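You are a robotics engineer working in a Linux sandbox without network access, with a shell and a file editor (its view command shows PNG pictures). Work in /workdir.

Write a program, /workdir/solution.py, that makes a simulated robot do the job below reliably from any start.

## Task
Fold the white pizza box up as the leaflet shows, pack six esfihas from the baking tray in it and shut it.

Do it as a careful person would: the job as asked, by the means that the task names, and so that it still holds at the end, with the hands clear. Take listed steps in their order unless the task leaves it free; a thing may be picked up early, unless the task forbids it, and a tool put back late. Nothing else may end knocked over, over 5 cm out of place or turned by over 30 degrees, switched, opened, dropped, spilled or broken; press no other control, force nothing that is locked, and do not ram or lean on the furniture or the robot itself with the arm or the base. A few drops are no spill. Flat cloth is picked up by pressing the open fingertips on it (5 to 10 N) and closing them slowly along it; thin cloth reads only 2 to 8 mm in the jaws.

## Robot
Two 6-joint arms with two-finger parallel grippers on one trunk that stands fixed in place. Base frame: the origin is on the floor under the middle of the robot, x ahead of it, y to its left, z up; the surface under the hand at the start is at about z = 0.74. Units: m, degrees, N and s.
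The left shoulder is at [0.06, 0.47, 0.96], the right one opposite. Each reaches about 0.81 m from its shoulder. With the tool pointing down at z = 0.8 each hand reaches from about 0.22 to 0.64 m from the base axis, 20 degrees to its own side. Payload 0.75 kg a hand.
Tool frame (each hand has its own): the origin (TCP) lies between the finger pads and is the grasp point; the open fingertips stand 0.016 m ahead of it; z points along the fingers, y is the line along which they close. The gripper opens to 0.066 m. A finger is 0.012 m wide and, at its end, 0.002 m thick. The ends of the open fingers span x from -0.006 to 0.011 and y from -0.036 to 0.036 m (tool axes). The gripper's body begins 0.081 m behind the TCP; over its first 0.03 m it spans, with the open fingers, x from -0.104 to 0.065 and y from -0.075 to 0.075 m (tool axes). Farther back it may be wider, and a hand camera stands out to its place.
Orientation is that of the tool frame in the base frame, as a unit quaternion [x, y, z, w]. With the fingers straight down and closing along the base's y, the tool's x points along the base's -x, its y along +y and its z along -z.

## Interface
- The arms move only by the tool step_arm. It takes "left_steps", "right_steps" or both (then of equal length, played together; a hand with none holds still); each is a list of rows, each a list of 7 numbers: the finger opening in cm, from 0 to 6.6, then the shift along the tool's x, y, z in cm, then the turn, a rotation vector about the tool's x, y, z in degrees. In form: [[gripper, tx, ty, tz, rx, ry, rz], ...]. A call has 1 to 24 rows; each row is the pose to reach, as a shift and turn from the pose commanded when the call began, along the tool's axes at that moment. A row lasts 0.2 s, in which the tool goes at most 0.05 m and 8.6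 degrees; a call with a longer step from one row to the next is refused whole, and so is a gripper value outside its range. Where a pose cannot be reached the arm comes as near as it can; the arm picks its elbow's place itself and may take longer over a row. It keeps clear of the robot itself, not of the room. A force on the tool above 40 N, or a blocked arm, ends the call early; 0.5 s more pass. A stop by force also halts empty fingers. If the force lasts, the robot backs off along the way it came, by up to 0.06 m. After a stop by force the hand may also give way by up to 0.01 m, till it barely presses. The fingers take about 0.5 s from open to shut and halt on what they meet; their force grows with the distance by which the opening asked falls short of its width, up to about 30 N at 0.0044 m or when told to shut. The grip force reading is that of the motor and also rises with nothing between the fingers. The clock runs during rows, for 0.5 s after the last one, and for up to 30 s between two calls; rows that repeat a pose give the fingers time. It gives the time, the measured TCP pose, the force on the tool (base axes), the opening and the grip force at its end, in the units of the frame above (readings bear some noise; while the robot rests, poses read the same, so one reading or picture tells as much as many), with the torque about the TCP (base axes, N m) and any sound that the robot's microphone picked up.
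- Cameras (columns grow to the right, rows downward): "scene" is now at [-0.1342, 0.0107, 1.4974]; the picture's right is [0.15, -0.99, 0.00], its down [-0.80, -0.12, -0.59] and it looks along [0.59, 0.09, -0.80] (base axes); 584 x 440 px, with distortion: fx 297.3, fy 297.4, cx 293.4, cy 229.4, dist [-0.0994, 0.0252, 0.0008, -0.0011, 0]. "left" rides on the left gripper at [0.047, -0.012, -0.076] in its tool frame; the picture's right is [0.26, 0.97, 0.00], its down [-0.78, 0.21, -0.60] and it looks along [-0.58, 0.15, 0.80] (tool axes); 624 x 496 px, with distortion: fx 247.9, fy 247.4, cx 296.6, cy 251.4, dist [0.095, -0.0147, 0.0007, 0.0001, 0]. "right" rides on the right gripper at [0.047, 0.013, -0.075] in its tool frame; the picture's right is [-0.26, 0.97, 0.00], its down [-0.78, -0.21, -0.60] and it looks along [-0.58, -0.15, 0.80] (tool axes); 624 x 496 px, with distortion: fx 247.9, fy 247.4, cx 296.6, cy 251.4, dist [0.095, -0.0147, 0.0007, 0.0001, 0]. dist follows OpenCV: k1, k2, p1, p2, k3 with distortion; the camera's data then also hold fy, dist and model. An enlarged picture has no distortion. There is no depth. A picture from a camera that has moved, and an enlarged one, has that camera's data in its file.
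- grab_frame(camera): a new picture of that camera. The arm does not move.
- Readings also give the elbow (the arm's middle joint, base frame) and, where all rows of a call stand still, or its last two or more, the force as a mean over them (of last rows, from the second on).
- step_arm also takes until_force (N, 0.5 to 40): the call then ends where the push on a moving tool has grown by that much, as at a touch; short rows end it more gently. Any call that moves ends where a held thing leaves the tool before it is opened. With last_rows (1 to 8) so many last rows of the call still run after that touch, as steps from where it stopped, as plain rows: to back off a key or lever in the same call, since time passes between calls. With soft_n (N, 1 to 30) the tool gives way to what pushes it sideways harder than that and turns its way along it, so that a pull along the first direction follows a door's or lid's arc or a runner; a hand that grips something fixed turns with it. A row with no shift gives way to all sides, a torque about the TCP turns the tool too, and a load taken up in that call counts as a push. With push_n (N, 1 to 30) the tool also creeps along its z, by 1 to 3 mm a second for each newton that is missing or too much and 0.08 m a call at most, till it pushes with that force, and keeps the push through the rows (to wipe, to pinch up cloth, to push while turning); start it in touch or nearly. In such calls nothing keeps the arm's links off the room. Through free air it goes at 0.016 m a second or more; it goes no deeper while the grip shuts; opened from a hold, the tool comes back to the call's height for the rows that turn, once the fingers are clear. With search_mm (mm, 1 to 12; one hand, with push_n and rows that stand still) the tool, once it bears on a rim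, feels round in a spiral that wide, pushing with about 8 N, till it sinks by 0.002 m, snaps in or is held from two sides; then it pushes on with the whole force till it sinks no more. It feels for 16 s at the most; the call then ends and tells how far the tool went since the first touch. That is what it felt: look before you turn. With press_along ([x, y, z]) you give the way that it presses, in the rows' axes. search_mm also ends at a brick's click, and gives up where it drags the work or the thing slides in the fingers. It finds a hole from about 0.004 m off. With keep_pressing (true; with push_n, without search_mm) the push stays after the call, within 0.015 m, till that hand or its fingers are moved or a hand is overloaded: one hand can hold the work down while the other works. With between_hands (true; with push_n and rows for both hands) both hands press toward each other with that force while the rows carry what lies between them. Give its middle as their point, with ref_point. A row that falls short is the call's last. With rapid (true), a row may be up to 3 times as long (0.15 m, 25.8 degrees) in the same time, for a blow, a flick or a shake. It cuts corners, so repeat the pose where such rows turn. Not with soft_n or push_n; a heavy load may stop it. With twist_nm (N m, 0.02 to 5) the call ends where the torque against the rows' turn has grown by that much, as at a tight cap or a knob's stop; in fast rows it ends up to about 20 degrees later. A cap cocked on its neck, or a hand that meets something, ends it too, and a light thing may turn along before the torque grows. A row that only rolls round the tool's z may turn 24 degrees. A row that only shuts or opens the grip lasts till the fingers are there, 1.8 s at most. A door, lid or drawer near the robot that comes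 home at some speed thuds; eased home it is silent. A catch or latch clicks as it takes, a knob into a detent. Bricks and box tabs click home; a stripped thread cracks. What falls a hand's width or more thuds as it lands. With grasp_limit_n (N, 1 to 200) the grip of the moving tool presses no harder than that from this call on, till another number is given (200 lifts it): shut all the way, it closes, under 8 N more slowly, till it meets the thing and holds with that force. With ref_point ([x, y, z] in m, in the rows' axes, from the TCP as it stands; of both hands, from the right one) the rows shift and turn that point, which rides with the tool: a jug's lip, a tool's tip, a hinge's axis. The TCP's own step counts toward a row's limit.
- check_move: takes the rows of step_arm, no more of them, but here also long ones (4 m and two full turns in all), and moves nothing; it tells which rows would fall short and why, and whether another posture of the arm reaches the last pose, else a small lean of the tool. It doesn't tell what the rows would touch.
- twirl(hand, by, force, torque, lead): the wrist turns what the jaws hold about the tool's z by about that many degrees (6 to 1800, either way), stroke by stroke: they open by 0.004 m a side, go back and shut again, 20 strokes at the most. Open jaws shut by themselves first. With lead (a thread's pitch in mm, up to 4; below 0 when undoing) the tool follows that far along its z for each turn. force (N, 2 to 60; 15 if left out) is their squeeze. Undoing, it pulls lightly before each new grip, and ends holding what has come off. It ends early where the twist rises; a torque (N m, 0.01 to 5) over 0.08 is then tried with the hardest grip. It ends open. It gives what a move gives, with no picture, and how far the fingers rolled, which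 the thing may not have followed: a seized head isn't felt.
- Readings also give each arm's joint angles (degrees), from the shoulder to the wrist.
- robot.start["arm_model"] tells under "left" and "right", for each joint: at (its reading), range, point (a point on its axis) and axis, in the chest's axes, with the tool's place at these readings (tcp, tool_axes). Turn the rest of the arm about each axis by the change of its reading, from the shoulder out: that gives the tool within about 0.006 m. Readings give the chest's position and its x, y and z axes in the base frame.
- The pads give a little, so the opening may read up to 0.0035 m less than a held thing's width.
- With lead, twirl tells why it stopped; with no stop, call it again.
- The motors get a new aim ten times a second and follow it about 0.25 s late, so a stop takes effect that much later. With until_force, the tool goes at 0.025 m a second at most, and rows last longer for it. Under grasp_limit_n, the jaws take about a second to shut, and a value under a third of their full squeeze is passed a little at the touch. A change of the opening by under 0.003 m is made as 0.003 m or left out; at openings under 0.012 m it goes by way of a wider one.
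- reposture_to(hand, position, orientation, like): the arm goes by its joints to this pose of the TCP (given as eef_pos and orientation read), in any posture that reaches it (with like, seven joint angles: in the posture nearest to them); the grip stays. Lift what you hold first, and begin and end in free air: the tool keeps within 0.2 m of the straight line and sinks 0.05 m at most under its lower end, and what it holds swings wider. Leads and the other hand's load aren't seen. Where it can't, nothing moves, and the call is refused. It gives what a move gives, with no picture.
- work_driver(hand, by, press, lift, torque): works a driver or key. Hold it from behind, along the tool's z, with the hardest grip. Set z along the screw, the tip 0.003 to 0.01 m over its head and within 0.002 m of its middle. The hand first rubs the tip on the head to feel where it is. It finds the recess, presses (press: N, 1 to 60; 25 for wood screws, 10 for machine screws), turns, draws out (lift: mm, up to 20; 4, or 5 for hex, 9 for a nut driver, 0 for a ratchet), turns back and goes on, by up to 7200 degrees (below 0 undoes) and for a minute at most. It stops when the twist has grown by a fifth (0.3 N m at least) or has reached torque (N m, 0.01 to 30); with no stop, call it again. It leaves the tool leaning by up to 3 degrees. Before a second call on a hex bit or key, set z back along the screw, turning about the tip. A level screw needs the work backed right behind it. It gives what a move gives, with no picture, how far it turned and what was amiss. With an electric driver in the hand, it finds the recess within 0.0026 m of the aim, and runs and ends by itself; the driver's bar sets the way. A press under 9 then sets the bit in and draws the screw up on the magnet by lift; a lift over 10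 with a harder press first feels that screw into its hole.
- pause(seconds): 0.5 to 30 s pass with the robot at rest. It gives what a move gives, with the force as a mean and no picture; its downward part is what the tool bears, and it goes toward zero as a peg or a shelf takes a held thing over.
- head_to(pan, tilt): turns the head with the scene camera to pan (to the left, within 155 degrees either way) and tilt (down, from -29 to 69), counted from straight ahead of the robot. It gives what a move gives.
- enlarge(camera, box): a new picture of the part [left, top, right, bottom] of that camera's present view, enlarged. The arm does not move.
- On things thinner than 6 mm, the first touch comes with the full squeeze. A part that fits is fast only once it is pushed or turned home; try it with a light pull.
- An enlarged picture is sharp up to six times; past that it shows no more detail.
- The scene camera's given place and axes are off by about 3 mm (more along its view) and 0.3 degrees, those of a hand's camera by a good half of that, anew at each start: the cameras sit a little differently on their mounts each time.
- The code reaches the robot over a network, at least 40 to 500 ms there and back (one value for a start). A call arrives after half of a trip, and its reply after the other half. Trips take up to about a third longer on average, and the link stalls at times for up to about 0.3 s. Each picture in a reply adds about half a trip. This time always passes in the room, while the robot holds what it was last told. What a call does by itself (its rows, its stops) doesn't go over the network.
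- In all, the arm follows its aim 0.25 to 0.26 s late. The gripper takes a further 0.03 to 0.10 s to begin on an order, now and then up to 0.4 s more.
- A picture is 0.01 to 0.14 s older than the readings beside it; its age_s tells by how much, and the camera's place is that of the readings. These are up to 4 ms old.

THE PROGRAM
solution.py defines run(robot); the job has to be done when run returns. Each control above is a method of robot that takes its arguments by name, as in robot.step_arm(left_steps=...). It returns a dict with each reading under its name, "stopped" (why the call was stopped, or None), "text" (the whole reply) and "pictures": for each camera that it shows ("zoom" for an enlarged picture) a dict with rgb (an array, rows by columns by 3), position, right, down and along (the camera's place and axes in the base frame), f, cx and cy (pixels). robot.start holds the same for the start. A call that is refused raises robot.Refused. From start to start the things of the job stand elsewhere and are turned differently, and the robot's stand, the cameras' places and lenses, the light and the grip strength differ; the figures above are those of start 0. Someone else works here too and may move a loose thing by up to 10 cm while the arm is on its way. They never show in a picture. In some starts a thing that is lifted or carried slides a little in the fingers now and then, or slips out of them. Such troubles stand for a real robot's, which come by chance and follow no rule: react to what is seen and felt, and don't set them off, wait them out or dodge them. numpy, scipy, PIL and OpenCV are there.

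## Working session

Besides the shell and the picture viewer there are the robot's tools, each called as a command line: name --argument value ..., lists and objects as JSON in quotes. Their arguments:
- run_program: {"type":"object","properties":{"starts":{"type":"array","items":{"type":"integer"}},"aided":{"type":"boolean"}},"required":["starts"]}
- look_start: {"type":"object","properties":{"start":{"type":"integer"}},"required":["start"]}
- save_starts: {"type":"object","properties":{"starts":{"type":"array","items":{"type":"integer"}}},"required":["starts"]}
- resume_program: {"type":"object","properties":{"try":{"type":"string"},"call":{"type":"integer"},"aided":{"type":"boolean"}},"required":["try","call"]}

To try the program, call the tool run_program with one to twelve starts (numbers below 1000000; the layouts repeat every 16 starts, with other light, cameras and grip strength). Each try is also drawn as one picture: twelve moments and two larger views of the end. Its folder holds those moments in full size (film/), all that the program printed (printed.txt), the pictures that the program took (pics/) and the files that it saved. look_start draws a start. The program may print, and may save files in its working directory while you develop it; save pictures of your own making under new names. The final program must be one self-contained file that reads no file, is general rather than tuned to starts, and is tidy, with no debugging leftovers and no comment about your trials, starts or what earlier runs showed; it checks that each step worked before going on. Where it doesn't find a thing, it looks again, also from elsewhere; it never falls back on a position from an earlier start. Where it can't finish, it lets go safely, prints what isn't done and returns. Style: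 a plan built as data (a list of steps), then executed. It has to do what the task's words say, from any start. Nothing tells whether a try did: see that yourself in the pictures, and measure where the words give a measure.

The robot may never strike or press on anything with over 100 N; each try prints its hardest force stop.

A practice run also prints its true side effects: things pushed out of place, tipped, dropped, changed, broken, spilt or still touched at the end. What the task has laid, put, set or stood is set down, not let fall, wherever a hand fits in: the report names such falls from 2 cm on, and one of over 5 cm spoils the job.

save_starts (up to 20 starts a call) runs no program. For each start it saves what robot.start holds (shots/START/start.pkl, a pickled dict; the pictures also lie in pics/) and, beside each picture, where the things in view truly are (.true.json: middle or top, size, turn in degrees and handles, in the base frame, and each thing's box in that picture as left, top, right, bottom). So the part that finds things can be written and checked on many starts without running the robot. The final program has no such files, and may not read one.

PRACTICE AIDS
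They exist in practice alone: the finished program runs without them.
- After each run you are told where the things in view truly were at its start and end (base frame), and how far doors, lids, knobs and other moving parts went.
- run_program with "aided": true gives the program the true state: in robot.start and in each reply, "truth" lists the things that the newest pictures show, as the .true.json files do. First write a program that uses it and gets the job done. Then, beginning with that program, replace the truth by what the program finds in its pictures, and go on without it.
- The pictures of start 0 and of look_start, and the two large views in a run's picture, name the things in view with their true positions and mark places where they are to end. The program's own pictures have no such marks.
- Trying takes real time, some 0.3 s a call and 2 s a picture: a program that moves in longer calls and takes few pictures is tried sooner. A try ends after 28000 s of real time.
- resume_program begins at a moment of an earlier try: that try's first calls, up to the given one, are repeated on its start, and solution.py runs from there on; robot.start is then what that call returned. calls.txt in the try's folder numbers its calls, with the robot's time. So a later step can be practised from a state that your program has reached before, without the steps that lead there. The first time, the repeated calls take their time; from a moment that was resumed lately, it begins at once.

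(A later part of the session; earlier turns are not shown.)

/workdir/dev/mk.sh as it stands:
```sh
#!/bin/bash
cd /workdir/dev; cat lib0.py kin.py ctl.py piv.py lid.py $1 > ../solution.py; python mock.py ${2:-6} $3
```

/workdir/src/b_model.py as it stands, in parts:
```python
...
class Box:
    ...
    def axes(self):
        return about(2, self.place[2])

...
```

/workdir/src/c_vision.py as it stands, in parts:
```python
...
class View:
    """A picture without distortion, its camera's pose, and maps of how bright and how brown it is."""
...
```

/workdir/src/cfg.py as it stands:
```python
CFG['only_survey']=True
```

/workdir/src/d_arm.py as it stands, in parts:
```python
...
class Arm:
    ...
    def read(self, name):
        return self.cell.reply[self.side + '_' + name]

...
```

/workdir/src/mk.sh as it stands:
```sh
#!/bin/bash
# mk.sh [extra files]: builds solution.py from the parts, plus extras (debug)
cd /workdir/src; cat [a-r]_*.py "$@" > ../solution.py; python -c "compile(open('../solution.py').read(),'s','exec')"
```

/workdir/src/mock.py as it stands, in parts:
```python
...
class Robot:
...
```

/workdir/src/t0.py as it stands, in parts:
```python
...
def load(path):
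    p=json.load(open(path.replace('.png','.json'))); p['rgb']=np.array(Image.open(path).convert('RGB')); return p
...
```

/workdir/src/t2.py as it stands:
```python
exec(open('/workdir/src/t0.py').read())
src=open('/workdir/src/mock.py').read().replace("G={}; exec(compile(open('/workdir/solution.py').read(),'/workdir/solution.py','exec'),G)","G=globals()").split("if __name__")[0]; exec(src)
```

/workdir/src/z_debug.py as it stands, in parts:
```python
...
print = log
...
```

```bash
cd /workdir/src; cat g_fold.py
```

```text
# ---------------------------------------------------------------- folding

INSIDE, OUTSIDE = -1, 1  # the finger toward the box's middle, and the one beyond the crease
RAISED = 14  # the least angle at which a finger gets a hold on a flap
SPOTS = 0, 35, -35, 70, -70  # along a side
LENGTH = {'side': SIDE, 'front ear': 54.7, 'back ear': 49.8, 'wing': WING, 'flap': 34.5}


def length_of(name):
    return next(length for part, length in LENGTH.items() if name.endswith(part))


def sprung_back(angle):
    """Where a crease comes to rest after being bent that far."""
    return 0.6 * (angle - 13.5)


class Crease:
    """The upright plane across a crease, at one spot along it.

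    In it s runs outward from the crease and z up from the table. The hand leans
    inward by a positive angle; sign tells which of its fingers is the outside one.
    """

    def __init__(self, cell, name, along, sign):
        self.cell, self.name, self.sign = cell, name, sign
        self.out = np.array([*PANELS[name].out, 0.0])
        self.spot = np.where(self.out, [*PANELS[name].hinge, 0], [along, along, 0])

    def at(self, s, z, lean, gap, finger=0, grip=None):
        """The pose with one fingertip, or the point between the two, at (s, z)."""
        out, (cos, sin) = self.cell.box.axes @ self.out, cs(lean)
        across = out * cos + UP * sin
        point = self.cell.box.to_world(self.spot) + out * s + UP * z - finger * across * gap / 2
        return Pose(point, frame(out * sin - UP * cos, across * self.sign), gap if grip is None else grip)

    def astride(self, angle, radius, grip=0):
        """The pose with the fingers along a flap that stands at this angle."""
        return self.at(*radius * cs(angle) + (0, CARD / 2), angle - 90, grip)

    def arc(self, start, end, radius):
        return [self.astride(angle, radius) for angle in steps(start, end, 7)]

    def tip(self, finger):
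        """Where a fingertip is now."""
        arm, box = self.cell.left, self.cell.box
        point, axes, _ = arm.pose()
        point = box.to_box(point + finger * self.sign * axes[:, 1] * arm.width / 2) - self.spot
        return point @ self.out, point[2]

    def touch(self, pose, push):
        """Come down on the table or the card, and count heights from what is felt."""
        self.spot[2] += self.cell.left.touch(pose, push)

    def edge(self, name=None):
        """Where the underside of a flap's free edge is."""
        name, box = name or self.name, self.cell.box
        panel, index = PANELS[name], NAMES.index(name)
        reach = INNER if name == 'inner wall' else length_of(name)
        point = np.where(self.out, [*panel.hinge, 0], [*self.spot[:2], 0]) + self.out * reach
        R, t = box.frames()[:2]
        point = box.to_box(R[index] @ point + t[index]) - self.spot
        return np.array([point @ self.out, point[2]])

    def fork(self, edge, lean, depth):
        """Poses that bring the outside finger under a raised edge and the other over it, and how deep."""
        cos, sin = cs(-lean)
        depth = min(depth, (edge[1] - 2) / cos)
        s, z = edge - depth * np.array([sin, cos])
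        gap = np.clip((edge[1] - z + 11) / sin, 28, 62)
        way = (edge[0] + 16, edge[1] + 40), (edge[0] + 14, z + 6), (edge[0] + 4, z), (s, z)
        return [self.at(*point, lean, gap, OUTSIDE) for point in way], depth


def creases(cell, name, spots):
    return [Crease(cell, name, along, sign) for along in spots for sign in (1, -1)]


def slide_in(arm, way):
    """Follow the poses of a fork, slowly where it is close."""
    arm.path(way[1:2])
    arm.settle()
    arm.path(way[2:], step=6)


def pry_poses(crease, edge, top):
    return ([crease.at(edge + 7, z, -7, OPEN, OUTSIDE) for z in (60, 0)]
            + [crease.at(edge - OPEN, 3, lean, 58, INSIDE) for lean in steps(0, top, 8)])


def pry(cell, options, edge, press, squeeze, leans, bump=0, short=9, movable=True):
    """Lift a lying flap: squeeze its edge toward a fingertip pressed on the card behind it, and lean inward."""
    arm = cell.left
    crease = cell.begin(options, lambda c: pry_poses(c, edge, leans[-1]), movable)
    arm.path([crease.at(edge + 7, 20, -7, OPEN, OUTSIDE)])
    crease.touch(crease.at(edge + 7, 0, -7, OPEN, OUTSIDE), 1)
    arm.path([crease.at(edge - bump, 0, -7, OPEN, OUTSIDE)], 2, step=4)
    arm.path([crease.at(crease.tip(OUTSIDE)[0], 0, -1.5, OPEN, OUTSIDE)], press)
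    anchor = crease.tip(INSIDE)[0]
    arm.fingers(OPEN - short - 3, grasp_limit_n=squeeze)
    for lean in leans:
        arm.path([crease.at(anchor, 3, lean, arm.width - 1, INSIDE, arm.width - short)], press, swing=4)
        if arm.read('gripper_force') < 1:
            break
    anchor, gap = crease.tip(INSIDE)[0], arm.width
    arm.goal = crease.at(anchor, 3, lean, gap, INSIDE)
    arm.path([arm.goal, crease.at(anchor, 3, lean - 10, min(OPEN, gap + 15), INSIDE)], 5, grasp_limit_n=200)
    arm.path([crease.at(anchor - 2, 12, lean - 15, OPEN, INSIDE), crease.at(anchor - 2, 60, lean / 3, OPEN, INSIDE)])


def lift_ear(cell, ear, **options):
    edge = length_of(ear) * cs(cell.box[ear])[0]
    pry(cell, creases(cell, ear, [PANELS[ear].hinge[0]]), edge, 16, 4, (18, 34), bump=3, **options)
    return {ear: 22}


def lever_side(cell, side):
    """Start a side's crease: raise one of its ears, then pry by that ear's edge."""
    ears = {-138: side.replace('side', 'front ear'), 135: side.replace('side', 'back ear')}
    spots = sorted(ears, key=lambda v: -cell.box[ears[v]])
    first = bool(max(cell.box['near side'], cell.box['far side']) < 60)

    def poses(crease):
        # Until one side stands the box is hard to move, so the place must also suit the next moves.
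        later = Crease(cell, side, crease.spot[1] / 2, crease.sign)
        return pry_poses(crease, 40, 36) + first * ([later.astride(70, 70, 40)] + later.arc(65, 140, 7))

    crease = cell.choose(creases(cell, side, spots), poses, True)[0]
    ear = ears[crease.spot[1]]
    if cell.box[ear] <= RAISED:
        return lift_ear(cell, ear)
    pry(cell, [crease], 40, 20, 12, (12, 24, 36), bump=1, movable=False)
    return {side: 20}


def pry_side(cell, side):
    edge = cs(cell.box[side]) @ (SIDE, CARD / 2)
    pry(cell, creases(cell, side, SPOTS), edge, 20, 10, (12, 24, 36, 46), short=7)
    return {side: 40}


def release(arm, crease, start, angle, radius):
    """Bring a pinched flap back to where it will stay, open and draw out."""
    arm.path(crease.arc(start, angle, radius), 3, swing=8)
    arm.path([crease.astride(angle, radius, 16)])
    arm.path([crease.astride(angle, 65, 16)])


def bite_side(cell, side):
    """Take a half raised side between the fingers and turn it well past upright."""
    arm, (cos, sin) = cell.left, cs(cell.box[side])
    inner = np.array([8 * cos - 1.5 * sin, 1.5 + 8 * sin + 1.5 * cos])
    edge = np.array([SIDE * cos + 1.5 * sin, 1.5 + SIDE * sin - 1.5 * cos])
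    across, back = cs(-20), cs(70)
    gap, depth = (edge - inner) @ across, (edge - inner) @ back
    middle = inner + across * gap / 2

    def entry(crease):
        return [crease.at(*middle + back * rise, -20, gap + slack)
                for rise, slack in ((depth + 30, 18), (depth + 8, 18), (0, 12), (0, 0))]

    crease = cell.begin(creases(cell, side, SPOTS), lambda c: entry(c) + c.arc(70, 140, 7))
    slide_in(arm, entry(crease))
    arm.path([crease.astride(70, SIDE - depth)], 5, step=3)
    arm.path(crease.arc(70, 140, 7), 8, swing=8)
    release(arm, crease, 140, 78, 7)
    return {side: 73}


def draw_over(cell, name, spots, anchor, top):
    """Bend a standing flap almost flat: one fingertip stands on the card inside, the other draws the flap over."""
    arm, start, length = cell.left, cell.box[name], length_of(name)
    foot, reach, leans, gaps = np.array([-anchor, 3.0]), length - 12, [], []
    for angle in np.r_[start, steps(start, top, 6)]:
        along = cs(angle)
        root = 1.5 * along[::-1] * [1, -1] + (0, 1.5) - foot
        if angle <= 135:
            lean = min(45, 0.95 * (angle - start))
            gap = (root + length * along) @ cs(lean)
            reach = min(length - 10, (gap * cs(lean) - root) @ along)
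        else:
            lean, gap = min(45, bearing(root + reach * along)), np.linalg.norm(root + reach * along)
            reach -= 0.8
        leans.append(lean)
        gaps.append(min(OPEN, gap))

    def stroke(crease):
        return [crease.at(*foot, lean, gap, INSIDE, gap - 4) for lean, gap in zip(leans, gaps)]

    crease = cell.begin(creases(cell, name, spots), lambda c: [c.at(-anchor, 75, 0, OPEN, INSIDE)] + stroke(c))
    arm.path([crease.at(-anchor, 15, 0, OPEN, INSIDE)])
    crease.touch(crease.at(*foot, 0, OPEN, INSIDE), 2)
    arm.path([crease.at(*foot, 0, OPEN, INSIDE)], 18)
    arm.path(stroke(crease), 18, swing=8)
    s, gaps = crease.tip(INSIDE)[0], np.linspace(arm.width + 4, OPEN, 8)
    arm.path([crease.at(s, 3, lean, gap, INSIDE) for lean, gap in zip((30, 35, 35, 30, 22, 14, 6, 0), gaps)], 11, swing=8)
    arm.path([crease.at(s + 4, 15, 0, OPEN, INSIDE), crease.at(s + 4, 60, 0, OPEN, INSIDE)])
    return {name: sprung_back(top - 6)}


def roll_ear(cell, ear, top, radius, height, rest):
    """Pinch an ear of a standing side from above and roll it inward."""
    arm, panel, start = cell.left, PANELS[ear], cell.box[ear]
    across = np.array([np.sign(panel.hinge[0]), 0, 0])

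    def at(crease, angle, height, grip):
        box, (cos, sin) = cell.box, cs(min(87, max(80, cell.box[panel.parent]) + angle / 4))
        upright, inward = across * cos + UP * sin, UP * cos - across * sin
        cos, sin = cs(angle)
        point = across * SIDE_U + crease.out * EAR_V + upright * height + (crease.out * cos + inward * sin) * radius
        return Pose(box.to_world(point + UP * CARD / 2),
                    box.axes @ frame(-upright, (inward * cos - crease.out * sin) * crease.sign), grip)

    def arc(crease, first, last):
        return [at(crease, angle, height, 0) for angle in steps(first, last, 10)]

    crease = cell.begin(creases(cell, ear, [across[0] * 80]), lambda c: [at(c, start, 70, 32)] + arc(c, start, top))
    arm.path([at(crease, start, height, 32)])
    arm.fingers(0)
    arm.path(arc(crease, start, top), 10, swing=8)
    arm.path(arc(crease, top, rest), 5, swing=8)
    arm.path([at(crease, rest, height, 16)])
    arm.path([at(crease, rest, 68, 16)])
    return {ear: sprung_back(top - 6)}


def rock(cell, wall, top):
    """Start a lying wall's crease: pinch a folded ear and rock the box up on that wall."""
    arm = cell.left

    def at(crease, angle, grip=0, height=11):
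        cos, sin = cs(angle)
        return crease.at(height * sin - 3.5 * cos, 1.5 + height * cos + 3.5 * sin, -angle, grip)

    def arc(crease, start, end):
        return [at(crease, angle) for angle in steps(start, end, 8)]

    crease = cell.begin(creases(cell, wall, (-76, 76)), lambda c: [c.at(0, 72, 0, 30)] + arc(c, 0, top))
    arm.path([crease.at(0, 17, 0, 30)])
    arm.path([at(crease, 0, 0, 15)])
    arm.path([at(crease, 0)], 8)
    arm.path(arc(crease, 0, top), 8)
    arm.path(arc(crease, top, 0), 3)
    arm.path([at(crease, 0, 20, 14)])
    arm.path([crease.at(0, 75, 0, 20)])
    return {wall: sprung_back(top - 10)}


def bend_tab(cell, name, spots, top, rest):
    """Fork a flap of the hovering lid, pinch it and turn it up."""
    arm = cell.left

    def poses(crease):
        way, depth = crease.fork(crease.edge(), -36, 26)
        return way + crease.arc(54, top, length_of(name) - depth)

    crease = cell.begin(creases(cell, name, spots), poses)
    way, depth = crease.fork(crease.edge(), -36, 26)
    radius = length_of(name) - depth
    slide_in(arm, way)
    arm.path([crease.astride(54, radius)], 2, step=4)
    arm.path(crease.arc(54, top, radius), 5, swing=8)
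    release(arm, crease, top, rest, radius)
    return {name: sprung_back(top - 5)}


# ---------------------------------------------------------------- the double front wall

STRIP = 'front wall', 'wall top', 'inner wall'


def slopes(box):
    """The angles of the strip's three panels to the table."""
    return np.cumsum([box[name] for name in STRIP])


def on_strip(crease, angles, radius, grip=0):
    """The pose with the fingers along the inner wall, that far from its crease, for these slopes of the strip."""
    point = cs(np.array(angles, float)) @ (FRONT, TOP, radius) + (0, CARD / 2)
    return crease.at(*point, angles[2] - 90, grip)


def raise_strip(cell):
    """Fork the strip's raised edge and swing the whole strip up by it."""
    arm = cell.left

    def swing(crease):
        return [on_strip(crease, (t - 28, t - 14, t), 16) for t in np.linspace(50, 105, 9)]

    crease = cell.begin(creases(cell, 'front wall', [0]), lambda c: c.fork(c.edge('inner wall'), -48, 23)[0] + swing(c))
    slide_in(arm, crease.fork(crease.edge('inner wall'), -48, 23)[0])
    arm.path([on_strip(crease, (20, 31, 42), 16)], step=4)
    arm.path(swing(crease), swing=8)
    arm.path([on_strip(crease, (0.8 * t - 4, 0.9 * t - 2, t), 16) for t in np.linspace(95, 42, 8)], swing=8)
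    arm.path([on_strip(crease, (30, 36, 42), 16, 22)])
    arm.path([on_strip(crease, (30, 36, 42), 60, 22)])
    return dict(zip(STRIP, (26, 8, 7)))


def raise_wall(cell):
    """Slide the fingers down the strip to the front wall and turn that past upright."""
    arm, back = cell.left, cs(42)
    deep = FRONT * cs(cell.box['front wall']) + (0, CARD / 2) - back * (FRONT - 28) + 3 * cs(-48)

    def entry(crease):
        return [crease.at(*deep + back * rise, -48, gap) for rise, gap in ((95, 30), (70, 30), (30, 22), (0, 18))]

    crease = cell.begin(creases(cell, 'front wall', [0]), lambda c: entry(c) + c.arc(42, 103, 28))
    slide_in(arm, entry(crease))
    arm.path([crease.astride(42, 28)], 3, step=4)
    arm.path(crease.arc(42, 103, 28), 5, swing=8)
    arm.path(crease.arc(103, 62, 28), 2, swing=8)
    arm.path([crease.astride(62, 28, 16)])
    arm.path([crease.astride(60, 72, 18), crease.astride(60, 105, 18)])
    return {'front wall': 49}


def roll_strip(cell):
    """Roll the inner wall over by a pinch, get one finger to each side of the double wall and clamp it."""
    arm, start = cell.left, slopes(cell.box)

    def roll(crease):
        walls = [(start[0] + 0.25 * (t - start[2]), t) for t in np.linspace(start[2] + 8, 160, 13)]
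        return [on_strip(crease, (wall, 0.4 * wall + 0.6 * t, t), 18) for wall, t in walls]

    crease = cell.begin(creases(cell, 'front wall', [0]), lambda c: [on_strip(c, start, 65, 24)] + roll(c)
                        + [c.at(-19, 49, -20, 44, INSIDE), c.at(-24, 4, 8, 30, INSIDE)])
    arm.path([on_strip(crease, start, 18, 18)])
    arm.path([on_strip(crease, start, 18)])
    arm.path(roll(crease), 5, swing=8)
    # The upper finger holds the inner wall down while the other comes out from under it and takes its place.
    s, z = crease.tip(OUTSIDE)
    arm.path([crease.at(*pose, OUTSIDE) for pose in ((s, z - 1, 70, 8), (s - 2, z - 2, 62, 18), (s - 4, 49, 48, 28),
                                                     (s - 6, 49, 30, 30), (s - 6, 49, -6, 30))], 8, step=4, swing=7)
    arm.path([crease.at(s - 6, 49, -6, 2, OUTSIDE)], 8)
    arm.path([crease.at(s - 8, 49, 28, gap, INSIDE) for gap in range(2, 45, 6)], 8)
    arm.path([crease.at(s - 8, 49, -20, 44, INSIDE)], 8)
    return clamp_strip(cell, crease, s - 8)


def clamp_strip(cell, crease, s):
    """From a fingertip on top of the inner wall: push that down, then squeeze it against the front wall."""
    arm = cell.left
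    arm.path([crease.at(s, 46, -20, 14 - s, INSIDE), crease.at(-21, 38, -12, 28, INSIDE),
              crease.at(-25, 28, 0, 28, INSIDE)], 6, step=4)
    arm.path([crease.at(-26, 16, 0, 29, INSIDE), crease.at(-26, 7, 0, 28, INSIDE),
              crease.at(-24, 4, 0, 25, INSIDE, 22)], 5, step=4)
    # The leaning pad lifts the inner wall's edge, so that its tabs ride over the base to their slots.
    arm.path([crease.at(-24, 4, 8, 30.5, INSIDE, 27)], 4, swing=2)
    arm.path([crease.at(-17, 5, 8, 23, INSIDE, 18)], step=2)
    arm.path([crease.at(-8, 6.2, 8, 15.3, INSIDE, 5)], step=2)
    s, z = crease.tip(INSIDE)
    for sink, push, squeeze in ((4, 6, 14), (6, 10, 14), (7, 10, 8), (7, 10, 5)):
        arm.path([crease.at(s, z - sink, 8, 10, INSIDE, 0)], push, grasp_limit_n=squeeze)
    arm.fingers(20, grasp_limit_n=200)
    arm.fingers(40)
    arm.move(arm.goal.point + 80 * UP)
    return dict(zip(STRIP, (90, 73, 106)))


def press_strip(cell):
    """Press the wall top with both fingertips until the tabs click home."""
    arm = cell.left

    def at(crease, z):
        return Pose(cell.box.to_world((0, -99, z)), frame(-UP, cell.box.axes[:, 0] * crease.sign), 40)

    crease = cell.begin(creases(cell, 'front wall', [0]), lambda c: [at(c, 95), at(c, 44)])
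    arm.path([at(crease, 57)])
    arm.settle()
    for push, z in ((3, 47), (6, 46), (10, 45), (15, 44)):
        arm.path([at(crease, z)], push)
    arm.path([at(crease, 99)])
    return dict(zip(STRIP, (89, 88, 92)))
```

```bash
cd /workdir/src; echo "" > cfg.py; mkdir -p /workdir/state2; ./mk.sh z_debug.py; ls /workdir
```

```text
dev
over
pics
runs
shots
solution.py
src
start0
state
state2
```

run_program --starts '[6,8,9,14]' --aided true

```text
start 6: the program ran to its end; ended at 67 s after 34 calls; force stops 0; side effects: none; picture: runs/083_start6/film.png
truly, at the start (base frame, m): white pizza box middle [0.413, 0.142, 0.741], turned 1.0 degrees; esfiha middle [0.474, -0.345, 0.753], turned 1.0 degrees; white pizza box inside top [0.412, 0.144, 0.743], turned 1.0 degrees; esfiha middle [0.397, -0.318, 0.753], turned 51.0 degrees; esfiha middle [0.502, -0.268, 0.753], turned -99.0 degrees; esfiha middle [0.452, -0.163, 0.753], turned -149.0 degrees; esfiha middle [0.424, -0.24, 0.753], turned -49.0 degrees; esfiha middle [0.529, -0.19, 0.753], turned 161.0 degrees; white pizza box front wall middle [0.415, 0.014, 0.741], turned to -0.0 degrees (shut 90.0, open 0.0); white pizza box left front ear middle [0.292, 0.01, 0.741], turned to 0.0 degrees (shut 90.0, open 0.0); white pizza box wall top middle [0.416, -0.011, 0.741], turned to 0.0 degrees (shut 90.0, open 0.0); white pizza box inner wall middle [0.416, -0.035, 0.741], turned to 0.0 degrees (shut 90.0, open 0.0); white pizza box left side middle [0.289, 0.14, 0.741], turned to 0.0 degrees (shut 90.0, open 0.0); white pizza box right front ear middle [0.538, 0.014, 0.741], turned to 0.0 degrees (shut 90.0, open 0.0); white pizza box right side middle [0.536, 0.145, 0.741],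 turned to 0.0 degrees (shut 90.0, open 0.0); baking tray middle [0.463, -0.254, 0.744], turned 161.0 degrees
truly, at the end (base frame, m): white pizza box middle [0.413, 0.142, 0.741], turned 1.0 degrees; esfiha middle [0.474, -0.345, 0.753], turned 1.0 degrees; esfiha middle [0.397, -0.318, 0.753], turned 51.0 degrees; esfiha middle [0.502, -0.268, 0.753], turned -99.0 degrees; esfiha middle [0.452, -0.163, 0.753], turned -149.0 degrees; esfiha middle [0.424, -0.24, 0.753], turned -49.0 degrees; white pizza box front wall middle [0.415, 0.014, 0.741], turned to -0.0 degrees (shut 90.0, open 0.0); white pizza box wall top middle [0.416, -0.011, 0.741], turned to 0.0 degrees (shut 90.0, open 0.0); white pizza box inner wall middle [0.416, -0.035, 0.741], turned to 0.0 degrees (shut 90.0, open 0.0); white pizza box left front ear middle [0.292, 0.01, 0.741], turned to 0.0 degrees (shut 90.0, open 0.0); white pizza box left side middle [0.289, 0.14, 0.741], turned to 0.0 degrees (shut 90.0, open 0.0); baking tray middle [0.463, -0.254, 0.744], turned 161.0 degrees
truly, parts that move: white pizza box front wall turns from 90 (shut) to 0 (open) degrees: -0 at the start, -0 to -0 on the way, -0 at the end; white pizza box left front ear turns from 90 (shut) to 0 (open) degrees: 0 at the start, 0 to 0 on the way, 0 at the end; white pizza box wall top turns from 90 (shut) to 0 (open) degrees: 0 at the start, 0 to 0 on the way, 0 at the end; white pizza box inner wall turns from 90 (shut) to 0 (open) degrees: 0 at the start, 0 to 0 on the way, 0 at the end; white pizza box left side turns from 90 (shut) to 0 (open) degrees: 0 at the start, 0 to 0 on the way, 0 at the end; white pizza box right front ear turns from 90 (shut) to 0 (open) degrees: 0 at the start, 0 to 0 on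 the way, 0 at the end; white pizza box right side turns from 90 (shut) to 0 (open) degrees: 0 at the start, 0 to 0 on the way, 0 at the end; white pizza box lid flap turns from 90 (shut) to 0 (open) degrees: 0 at the start, 0 to 0 on the way, 0 at the end
Retry('the pictures of the box do not agree') calls 32 real 39

start 8: the program ran to its end; ended at 91 s after 48 calls; force stops 0; side effects: none; picture: runs/083_start8/film.png
truly, at the start (base frame, m): white pizza box middle [0.404, 0.293, 0.741], turned 18.0 degrees; esfiha middle [0.492, -0.043, 0.753], turned 133.0 degrees; white pizza box inside top [0.403, 0.294, 0.743], turned 18.0 degrees; esfiha middle [0.524, -0.119, 0.753], turned -177.0 degrees; esfiha middle [0.448, -0.151, 0.753], turned 83.0 degrees; esfiha middle [0.341, -0.107, 0.753], turned -67.0 degrees; esfiha middle [0.417, -0.075, 0.753], turned 33.0 degrees; esfiha middle [0.373, -0.182, 0.753], turned -17.0 degrees; white pizza box left front ear middle [0.328, 0.13, 0.741], turned to 0.0 degrees (shut 90.0, open 0.0); white pizza box front wall middle [0.444, 0.171, 0.741], turned to -0.0 degrees (shut 90.0, open 0.0); white pizza box left side middle [0.287, 0.254, 0.741], turned to 0.0 degrees (shut 90.0, open 0.0); white pizza box wall top middle [0.452, 0.147, 0.741], turned to 0.0 degrees (shut 90.0, open 0.0); white pizza box inner wall middle [0.46, 0.124, 0.741], turned to 0.0 degrees (shut 90.0, open 0.0); white pizza box right front ear middle [0.562, 0.208, 0.741], turned to 0.0 degrees (shut 90.0, open 0.0); white pizza box right side middle [0.521, 0.332, 0.741], turned to 0.0 degrees (shut 90.0, open 0.0); white pizza box left back ear middle [0.247, 0.375, 0.741], turned to 0.0 degrees (shut 90.0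, open 0.0)
truly, at the end (base frame, m): white pizza box middle [0.404, 0.293, 0.742], turned 18.0 degrees; white pizza box right back ear middle [0.48, 0.453, 0.742], turned to 0.0 degrees (shut 90.0, open 0.0); white pizza box back wall middle [0.364, 0.415, 0.742], turned to 0.0 degrees (shut 90.0, open 0.0); white pizza box right lid wing middle [0.432, 0.57, 0.742], turned to 0.0 degrees (shut 90.0, open 0.0); white pizza box right side middle [0.521, 0.332, 0.742], turned to 0.0 degrees (shut 90.0, open 0.0); white pizza box lid middle [0.325, 0.531, 0.742], turned to -0.0 degrees (shut 90.0, open 0.0); leaflet middle [0.733, 0.236, 0.873], turned -91.0 degrees
truly, parts that move: white pizza box left front ear turns from 90 (shut) to 0 (open) degrees: 0 at the start, 0 to 0 on the way, 0 at the end; white pizza box front wall turns from 90 (shut) to 0 (open) degrees: -0 at the start, -0 to -0 on the way, 0 at the end; white pizza box left side turns from 90 (shut) to 0 (open) degrees: 0 at the start, 0 to 0 on the way, 0 at the end; white pizza box wall top turns from 90 (shut) to 0 (open) degrees: 0 at the start, 0 to 0 on the way, -0 at the end; white pizza box inner wall turns from 90 (shut) to 0 (open) degrees: 0 at the start, 0 to 0 on the way, -0 at the end; white pizza box right front ear turns from 90 (shut) to 0 (open) degrees: 0 at the start, 0 to 0 on the way, 0 at the end; white pizza box right side turns from 90 (shut) to 0 (open) degrees: 0 at the start, 0 to 0 on the way, 0 at the end; white pizza box left back ear turns from 90 (shut) to 0 (open) degrees: 0 at the start, 0 to 0 on the way, 0 at the end
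KeyError('clock') calls 46 real 54

start 9: the program ran to its end; ended at 79 s after 45 calls; force stops 0; side effects: none; picture: runs/083_start9/film.png
truly, at the start (base frame, m): white pizza box middle [0.346, 0.139, 0.741], turned 24.0 degrees; esfiha middle [0.461, -0.22, 0.753], turned -56.0 degrees; white pizza box inside top [0.345, 0.14, 0.743], turned 24.0 degrees; esfiha middle [0.522, -0.121, 0.753], turned -106.0 degrees; esfiha middle [0.541, -0.201, 0.753], turned -156.0 degrees; esfiha middle [0.621, -0.182, 0.753], turned 104.0 degrees; esfiha middle [0.442, -0.141, 0.753], turned -6.0 degrees; esfiha middle [0.601, -0.102, 0.753], turned 154.0 degrees; white pizza box front wall middle [0.399, 0.022, 0.741], turned to -0.0 degrees (shut 90.0, open 0.0); white pizza box left side middle [0.234, 0.088, 0.741], turned to 0.0 degrees (shut 90.0, open 0.0); white pizza box wall top middle [0.409, -0.001, 0.741], turned to 0.0 degrees (shut 90.0, open 0.0); white pizza box left front ear middle [0.287, -0.03, 0.741], turned to 0.0 degrees (shut 90.0, open 0.0); white pizza box inner wall middle [0.419, -0.023, 0.741], turned to 0.0 degrees (shut 90.0, open 0.0); baking tray middle [0.531, -0.161, 0.744], turned 104.0 degrees; white pizza box right side middle [0.458, 0.189, 0.741], turned to 0.0 degrees (shut 90.0, open 0.0); white pizza box right front ear middle [0.512, 0.07, 0.741], turned to 0.0 degrees (shut 90.0, open 0.0)
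truly, at the end (base frame, m): white pizza box middle [0.348, 0.137, 0.742], turned 24.0 degrees; white pizza box right back ear middle [0.407, 0.304, 0.742], turned to 0.0 degrees (shut 90.0, open 0.0); white pizza box back wall middle [0.295, 0.254, 0.742], turned to 0.0 degrees (shut 90.0, open 0.0); white pizza box right lid wing middle [0.347, 0.416, 0.742], turned to 0.0 degrees (shut 90.0, open 0.0); white pizza box right side middle [0.46, 0.188, 0.742], turned to 0.0 degrees (shut 90.0, open 0.0); white pizza box lid middle [0.245, 0.367, 0.742], turned to -0.0 degrees (shut 90.0, open 0.0); leaflet middle [0.661, 0.322, 0.873], turned -91.0 degrees
truly, parts that move: white pizza box front wall turns from 90 (shut) to 0 (open) degrees: -0 at the start, -0 to -0 on the way, 0 at the end; white pizza box left side turns from 90 (shut) to 0 (open) degrees: 0 at the start, 0 to 0 on the way, 0 at the end; white pizza box wall top turns from 90 (shut) to 0 (open) degrees: 0 at the start, 0 to 0 on the way, -0 at the end; white pizza box left front ear turns from 90 (shut) to 0 (open) degrees: 0 at the start, 0 to 0 on the way, 0 at the end; white pizza box inner wall turns from 90 (shut) to 0 (open) degrees: 0 at the start, 0 to 0 on the way, -0 at the end; white pizza box right side turns from 90 (shut) to 0 (open) degrees: 0 at the start, 0 to 0 on the way, 0 at the end; white pizza box right front ear turns from 90 (shut) to 0 (open) degrees: 0 at the start, 0 to 0 on the way, 0 at the end; white pizza box right lid wing turns from 90 (shut) to 0 (open) degrees: 0 at the start, 0 to 0 on the way, 0 at the end
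KeyError('clock') calls 43 real 47

start 14: the program ran to its end; ended at 84 s after 43 calls; force stops 0; side effects: none; picture: runs/083_start14/film.png
truly, at the start (base frame, m): white pizza box middle [0.425, 0.347, 0.741], turned -17.0 degrees; esfiha middle [0.369, -0.063, 0.753], turned 24.0 degrees; white pizza box inside top [0.425, 0.348, 0.743], turned -17.0 degrees; esfiha middle [0.29, -0.083, 0.753], turned -76.0 degrees; esfiha middle [0.449, -0.043, 0.753], turned 124.0 degrees; esfiha middle [0.31, -0.163, 0.753], turned -26.0 degrees; esfiha middle [0.469, -0.123, 0.753], turned 174.0 degrees; esfiha middle [0.389, -0.143, 0.753], turned 74.0 degrees; baking tray middle [0.379, -0.103, 0.744], turned -76.0 degrees; white pizza box inner wall middle [0.374, 0.176, 0.741], turned to 0.0 degrees (shut 90.0, open 0.0); white pizza box wall top middle [0.381, 0.2, 0.741], turned to 0.0 degrees (shut 90.0, open 0.0); white pizza box front wall middle [0.388, 0.224, 0.741], turned to -0.0 degrees (shut 90.0, open 0.0); white pizza box left front ear middle [0.27, 0.257, 0.741], turned to 0.0 degrees (shut 90.0, open 0.0); white pizza box right front ear middle [0.505, 0.187, 0.741], turned to 0.0 degrees (shut 90.0, open 0.0); white pizza box left side middle [0.306, 0.382, 0.741], turned to 0.0 degrees (shut 90.0, open 0.0); white pizza box right side middle [0.543, 0.312, 0.741], turned to 0.0 degrees (shut 90.0, open 0.0)
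truly, at the end (base frame, m): white pizza box middle [0.425, 0.347, 0.741], turned -17.0 degrees; white pizza box left back ear middle [0.343, 0.504, 0.742], turned to 0.0 degrees (shut 90.0, open 0.0); white pizza box back wall middle [0.461, 0.47, 0.742], turned to 0.0 degrees (shut 90.0, open 0.0); white pizza box left lid wing middle [0.388, 0.623, 0.742], turned to 0.0 degrees (shut 90.0, open 0.0); white pizza box left side middle [0.306, 0.382, 0.742], turned to 0.0 degrees (shut 90.0, open 0.0); white pizza box lid middle [0.496, 0.588, 0.742], turned to -0.0 degrees (shut 90.0, open 0.0); white pizza box right back ear middle [0.579, 0.434, 0.742], turned to 0.0 degrees (shut 90.0, open 0.0); white pizza box right lid wing middle [0.606, 0.558, 0.742], turned to 0.0 degrees (shut 90.0, open 0.0); white pizza box lid flap middle [0.53, 0.701, 0.741], turned to -0.0 degrees (shut 90.0, open 0.0); white pizza box right side middle [0.543, 0.312, 0.742], turned to 0.0 degrees (shut 90.0, open 0.0); white pizza box front wall middle [0.388, 0.224, 0.742], turned to 0.0 degrees (shut 90.0, open 0.0); white pizza box right front ear middle [0.505, 0.187, 0.742], turned to -0.0 degrees (shut 90.0, open 0.0); leaflet middle [0.7, 0.228, 0.873], turned -93.0 degrees
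truly, parts that move: white pizza box inner wall turns from 90 (shut) to 0 (open) degrees: 0 at the start, 0 to 0 on the way, -0 at the end; white pizza box wall top turns from 90 (shut) to 0 (open) degrees: 0 at the start, 0 to 0 on the way, -0 at the end; white pizza box front wall turns from 90 (shut) to 0 (open) degrees: -0 at the start, -0 to -0 on the way, 0 at the end; white pizza box left front ear turns from 90 (shut) to 0 (open) degrees: 0 at the start, 0 to 0 on the way, -0 at the end; white pizza box right front ear turns from 90 (shut) to 0 (open) degrees: 0 at the start, 0 to 0 on the way, -0 at the end; white pizza box left side turns from 90 (shut) to 0 (open) degrees: 0 at the start, 0 to 0 on the way, 0 at the end; white pizza box right side turns from 90 (shut) to 0 (open) degrees: 0 at the start, 0 to 0 on the way, 0 at the end; white pizza box left back ear turns from 90 (shut) to 0 (open) degrees: 0 at the start, 0 to 0 on the way, 0 at the end
KeyError('clock') calls 41 real 50
```

```bash
cd /workdir; for s in 8 9 14; do cp runs/083_start$s/overview*.pkl over/$s.pkl; done; cat runs/083_start6/log.txt | tail -20; grep MEASURED runs/083_start*/log.txt; ls runs/083_start6 runs/083_start6/pics; cat src/t0.py src/t3.py; cat runs/083_start6/calls.txt | head -40 | cut -c1-200
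```

```text
Traceback (most recent call last):
  File "solution.py", line 1599, in run
    else: _run(spy)
          ~~~~^^^^^
  File "solution.py", line 1499, in run
    cell.measure(cell.left, 8)
    ~~~~~~~~~~~~^^^^^^^^^^^^^^
  File "solution.py", line 1556, in <lambda>
    def deco(f): setattr(cls, name, lambda *a, **k: f(old, *a, **k))
                                                    ~^^^^^^^^^^^^^^
  File "solution.py", line 1573, in _
    old(cell, arm, count); log('MEASURED', arm.side, arm.error, 'box', cell.box.place, TRUE['place'])
    ~~~^^^^^^^^^^^^^^^^^^
  File "solution.py", line 900, in measure
    raise Retry('the pictures of the box do not agree')
<run_path>.Retry: the pictures of the box do not agree

runs/083_start14/log.txt:MEASURED left [-2.  -0.7  1.   4.2 -0.1 -1.6  1.5 -2.4 -2.5 -1.6 -2.4  0.5 -0.3 -0.1  0.1] box [421.9 344.9 -16.3] [425. 347. -17.]
runs/083_start6/log.txt:    old(cell, arm, count); log('MEASURED', arm.side, arm.error, 'box', cell.box.place, TRUE['place'])
runs/083_start8/log.txt:MEASURED left [ 0.2 -0.1  0.1  0.9  0.9 -1.8  2.5  2.4 -1.9 -4.2 -0.2  2.3  0.2  0.2  0. ] box [402.1 291.4  18.1] [404. 293.  18.]
runs/083_start9/log.txt:MEASURED left [-0.1 -0.4  0.6  0.7  1.   2.1 11.  -2.8 -2.3 -1.2  0.2  1.9  0.3 -0.1 -0. ] box [350.6 135.5  24.2] [348. 137.  24.]
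runs/083_start6:
calls.txt
film
film.png
log.txt
overview4.pkl
pics
printed.txt
seen.pkl
solution.py

runs/083_start6/pics:
000_left.json
000_left.png
000_right.json
000_right.png
000_scene.json
000_scene.png
005_scene.json
005_scene.png
008_left.json
008_left.png
012_left.json
012_left.png
016_left.json
016_left.png
021_left.json
021_left.png
025_left.json
025_left.png
030_left.json
030_left.png
035_left.json
035_left.png
040_left.json
040_left.png
042_scene.json
042_scene.png
import sys,glob,json,time,pickle
for f in sorted(glob.glob('/workdir/src/[a-r]_*.py')): exec(compile(open(f).read(),f,'exec'))
from PIL import Image
np.set_printoptions(suppress=True,precision=1,linewidth=200)
def load(path):
    p=json.load(open(path.replace('.png','.json'))); p['rgb']=np.array(Image.open(path).convert('RGB')); return p
def draw(view,box,k=1):
    im=cv2.resize(np.clip(view.rgb*220,0,255).astype(np.uint8),None,fx=k,fy=k,interpolation=cv2.INTER_CUBIC); e=expected_edges(view,box); _,st,hid=edge_evidence(view,e,1.5)
    for p,s,h in zip(e.pixels,st.max(1),hid): cv2.circle(im,tuple(np.round(((p+.5)*k-.5)*16).astype(int)),14,(0,255,0) if s>0.12 else (0,80,255) if h else (255,0,0),-1,cv2.LINE_AA,4)
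    return im
def montage(ims,c,path='/tmp/a.png'):
    h=max(i.shape[0] for i in ims); w=max(i.shape[1] for i in ims); W=np.zeros((h*-(-len(ims)//c),w*c,3),np.uint8)
    for i,m in enumerate(ims): W[i//c*h:i//c*h+m.shape[0],i%c*w:i%c*w+m.shape[1]]=m
    Image.fromarray(W).save(path)
def truth0(n): return json.load(open('/workdir/shots/%d/pics/000_scene.true.json'%n))
exec(open('/workdir/src/t2.py').read())
from scipy.optimize import least_squares
np.set_printoptions(precision=2)
def free(v,box):
    import copy; w=copy.copy(v); I=None
    for reach in (5,3,2,2):
        m=match_edges(w,box,reach); C=-np.c_[m.gradients,swing_columns(m,np.eye(3),w.eye)]
        x=robust_step(C,m.misses,m.weights,.25*reach,np.zeros(6),np.array([10,10,10,3,3,3.])); w.eye=w.eye+x[:3]; w.axes=turn(x[3:])@w.axes
    W=m.weights/(1+(m.misses/.5)**2)**2
    return w,(C.T*W)@C,np.median(abs(m.misses[m.weights>.5])),len(m.misses)
def study(path,side,n,N=99):
    rec,place,el,er,room=pickle.load(open(path,'rb')); c=Cell(Robot(n)); arm=getattr(c,side); arm.error=el if side=='left' else er; box=Box(place); D=[]; prev=PARKED
    for s,p,q in rec[:N]:
        if s!=side: continue
        v=View(p); v.joints=q; v.dir=np.sign(q-prev); v.g=sag_and_friction(side,q)[0]; prev=q; arm.place_camera(v); w,I,med,k=free(v,box); D.append((v,w,np.linalg.cholesky(I+1e-6*np.eye(6)).T))
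    def pred(x,v,tip=False):
        q=v.joints; g=v.g; qq=q+x[:6]+g*np.array([0,x[15],x[16],x[17],x[18],0])+x[21:27]*v.dir+x[27:33]*np.tanh(g*30); p0,R0=forward(side,q)[:2]; p1,R1=forward(side,qq)[:2]; T=turn([x[19],x[20],0]); S=SHOULDER[side]
        return S+T@(p1+R1@((v.stated[0]-p0)@R0+x[9:12])-S)+x[6:9],T@R1@turn(x[12:15])@R0.T@v.stated[1]
    sp=np.array([2,1.5,1.5,3,3,3,8,8,4,2,2,2,.3,.3,.3,2,2,2,2,.5,.5]+[.5]*12)
    for name,idx in (('base',[]),('waistplay',[21]),('play',[21,24,25,26]),('play+sign',[21,24,25,26,30,31]),('wp+flex',[21,15,16,17,18]),('wp+tilt',[21,19,20]),('all',range(15,33))):
        mask=np.zeros(33); mask[:15]=1; mask[list(idx)]=1
        def res(x,sub):
            o=[]
            for v,w,L in sub: e,A=pred(x*mask,v); o.append(L@np.r_[e-w.eye,turn_of(A@w.axes.T)]/2)
            return np.concatenate(o+[x/sp])
        def err(x,d):
            v,w,L=d; e,A=pred(x*mask,v); X=w.eye+w.axes@[0,-40,150]; return e+A@[0,-40,150]-X
        x=least_squares(res,np.zeros(33),args=(D,)).x
        E=np.array([err(x,d) for d in D])
        print(name,x[:15],x[list(idx)],'\n   rms',np.sqrt((E**2).mean(0)),'cost',round((res(x,D)**2).sum()))
if __name__=='__main__': study('/workdir/runs/080_start5/cal.pkl','left',5,16); study('/workdir/runs/080_start5/first.pkl','left',5,16)
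1 2.5 s reposture_to
2 4.5 s reposture_to
3 6.0 s head_to
4 6.2 s grab_frame
5 9.4 s reposture_to
6 10.3 s step_arm
7 10.6 s grab_frame
8 15.1 s reposture_to
9 16.1 s step_arm
10 16.3 s grab_frame
11 23.8 s reposture_to
12 24.8 s step_arm
13 25.0 s grab_frame
14 26.3 s step_arm
15 31.3 s reposture_to
16 32.5 s step_arm
17 32.7 s grab_frame
18 38.0 s reposture_to
19 38.9 s step_arm
20 39.1 s grab_frame
21 40.4 s step_arm
22 47.5 s reposture_to
23 48.5 s step_arm
24 48.7 s grab_frame
25 49.9 s step_arm
26 53.5 s reposture_to
27 54.7 s step_arm
28 54.9 s grab_frame
29 56.4 s step_arm
30 62.3 s reposture_to
31 63.2 s step_arm
32 63.4 s grab_frame
33 66.6 s head_to
34 66.8 s grab_frame
```

```bash
cd /workdir/src; cat t2.py mock.py; cat > t7.py <<'E'
# replay calibration offline: t7.py rundir
exec(open('/workdir/src/t2.py').read())
def joints_of(p, side='left'):
    v=View(p); s=Robot(0).start; p0=View(s['pictures'][side]); R0=Rotation.from_quat(s[side+'_orientation']).as_matrix(); t0=1000*np.array(s[side+'_eef_pos'])
    Rc=R0.T@p0.axes; tc=(p0.eye-t0)@R0; R=v.axes@Rc.T; t=v.eye-R@tc
    return t,R
E
python - <<'E'
import json
print(json.load(open('/workdir/runs/083_start6/pics/008_left.json')))
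E
```

```text
exec(open('/workdir/src/t0.py').read())
src=open('/workdir/src/mock.py').read().replace("G={}; exec(compile(open('/workdir/solution.py').read(),'/workdir/solution.py','exec'),G)","G=globals()").split("if __name__")[0]; exec(src)
"""Dry run: arms follow exactly; pictures are the start pictures."""
import sys,pickle,numpy as np,os
from scipy.spatial.transform import Rotation as Rot
G={}; exec(compile(open('/workdir/solution.py').read(),'/workdir/solution.py','exec'),G)
class Robot:
    class Refused(Exception): pass
    def __init__(s,n):
        s.start=pickle.load(open('/workdir/shots/%d/start.pkl'%n,'rb')); s.s=dict(s.start); s.n=0; s.cmd={}; s.q={}; s.pics=0
    def set(s,h,p,R,like,g=None):
        c=[G['inverse'](h,p*1000,R,k) for k in (1,-1)]; q=min(c,key=lambda q:np.abs(q-like).sum()); s.cmd[h]=(p,R); s.q[h]=q
        q=q+G['sag_and_friction'](h,q)[0]; p,R=G['forward'](h,q)[:2]
        s.s=dict(s.s); s.s[h+'_eef_pos']=(p/1000).tolist(); s.s[h+'_orientation']=Rot.from_matrix(R).as_quat().tolist(); s.s[h+'_joint angles']=np.insert(q,2,0).tolist(); s.s['clock']+=1; s.s[h+'_gripper_force']=5
        if g is not None: s.s[h+'_gripper_width']=g
    def reposture_to(s,hand,position,orientation,like): s.n+=1; s.set(hand,np.array(position),Rot.from_quat(orientation).as_matrix(),np.delete(like,2)); return s.s
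    def step_arm(s,**k):
        s.n+=1
        for h in('left','right'):
            if h+'_steps' in k:
                rows=np.array(k[h+'_steps']); assert len(rows)<=24; p,R=s.cmd.get(h) or (np.array(s.s[h+'_eef_pos']),Rot.from_quat(s.s[h+'_orientation']).as_matrix()); q=np.delete(s.s[h+'_joint angles'],2); last=np.zeros(7)
                for r in rows:
                    assert np.linalg.norm(r[1:4]-last[1:4])<5 and np.degrees((Rot.from_rotvec(r[4:],degrees=True).inv()*Rot.from_rotvec(last[4:],degrees=True)).magnitude())<8.6,'long row'
                    last=r
                    s.set(h,p+R@r[1:4]/100,R@Rot.from_rotvec(np.radians(r[4:])).as_matrix(),q,r[0]/100); q=s.q[h]
        return s.s
    def grab_frame(s,camera): s.pics+=1; return s.start
    def pause(s,seconds): return s.s
    def head_to(s,pan,tilt): return s.s
if __name__=='__main__':
    r=Robot(int(sys.argv[1])); os.chdir('/tmp'); G['run'](r); print('calls',r.n)
{'position': [0.3645, 0.2822, 0.9695], 'right': [-0.6843, 0.7224, 0.0993], 'down': [0.7232, 0.6548, 0.2194], 'along': [0.0935, 0.2219, -0.9706], 'f': 247.9, 'cx': 296.6, 'cy': 251.4, 'fy': 247.4, 'dist': [0.095, -0.0147, 0.0007, 0.0001, 0], 'model': 'radial', 'age_s': 0.103}
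```

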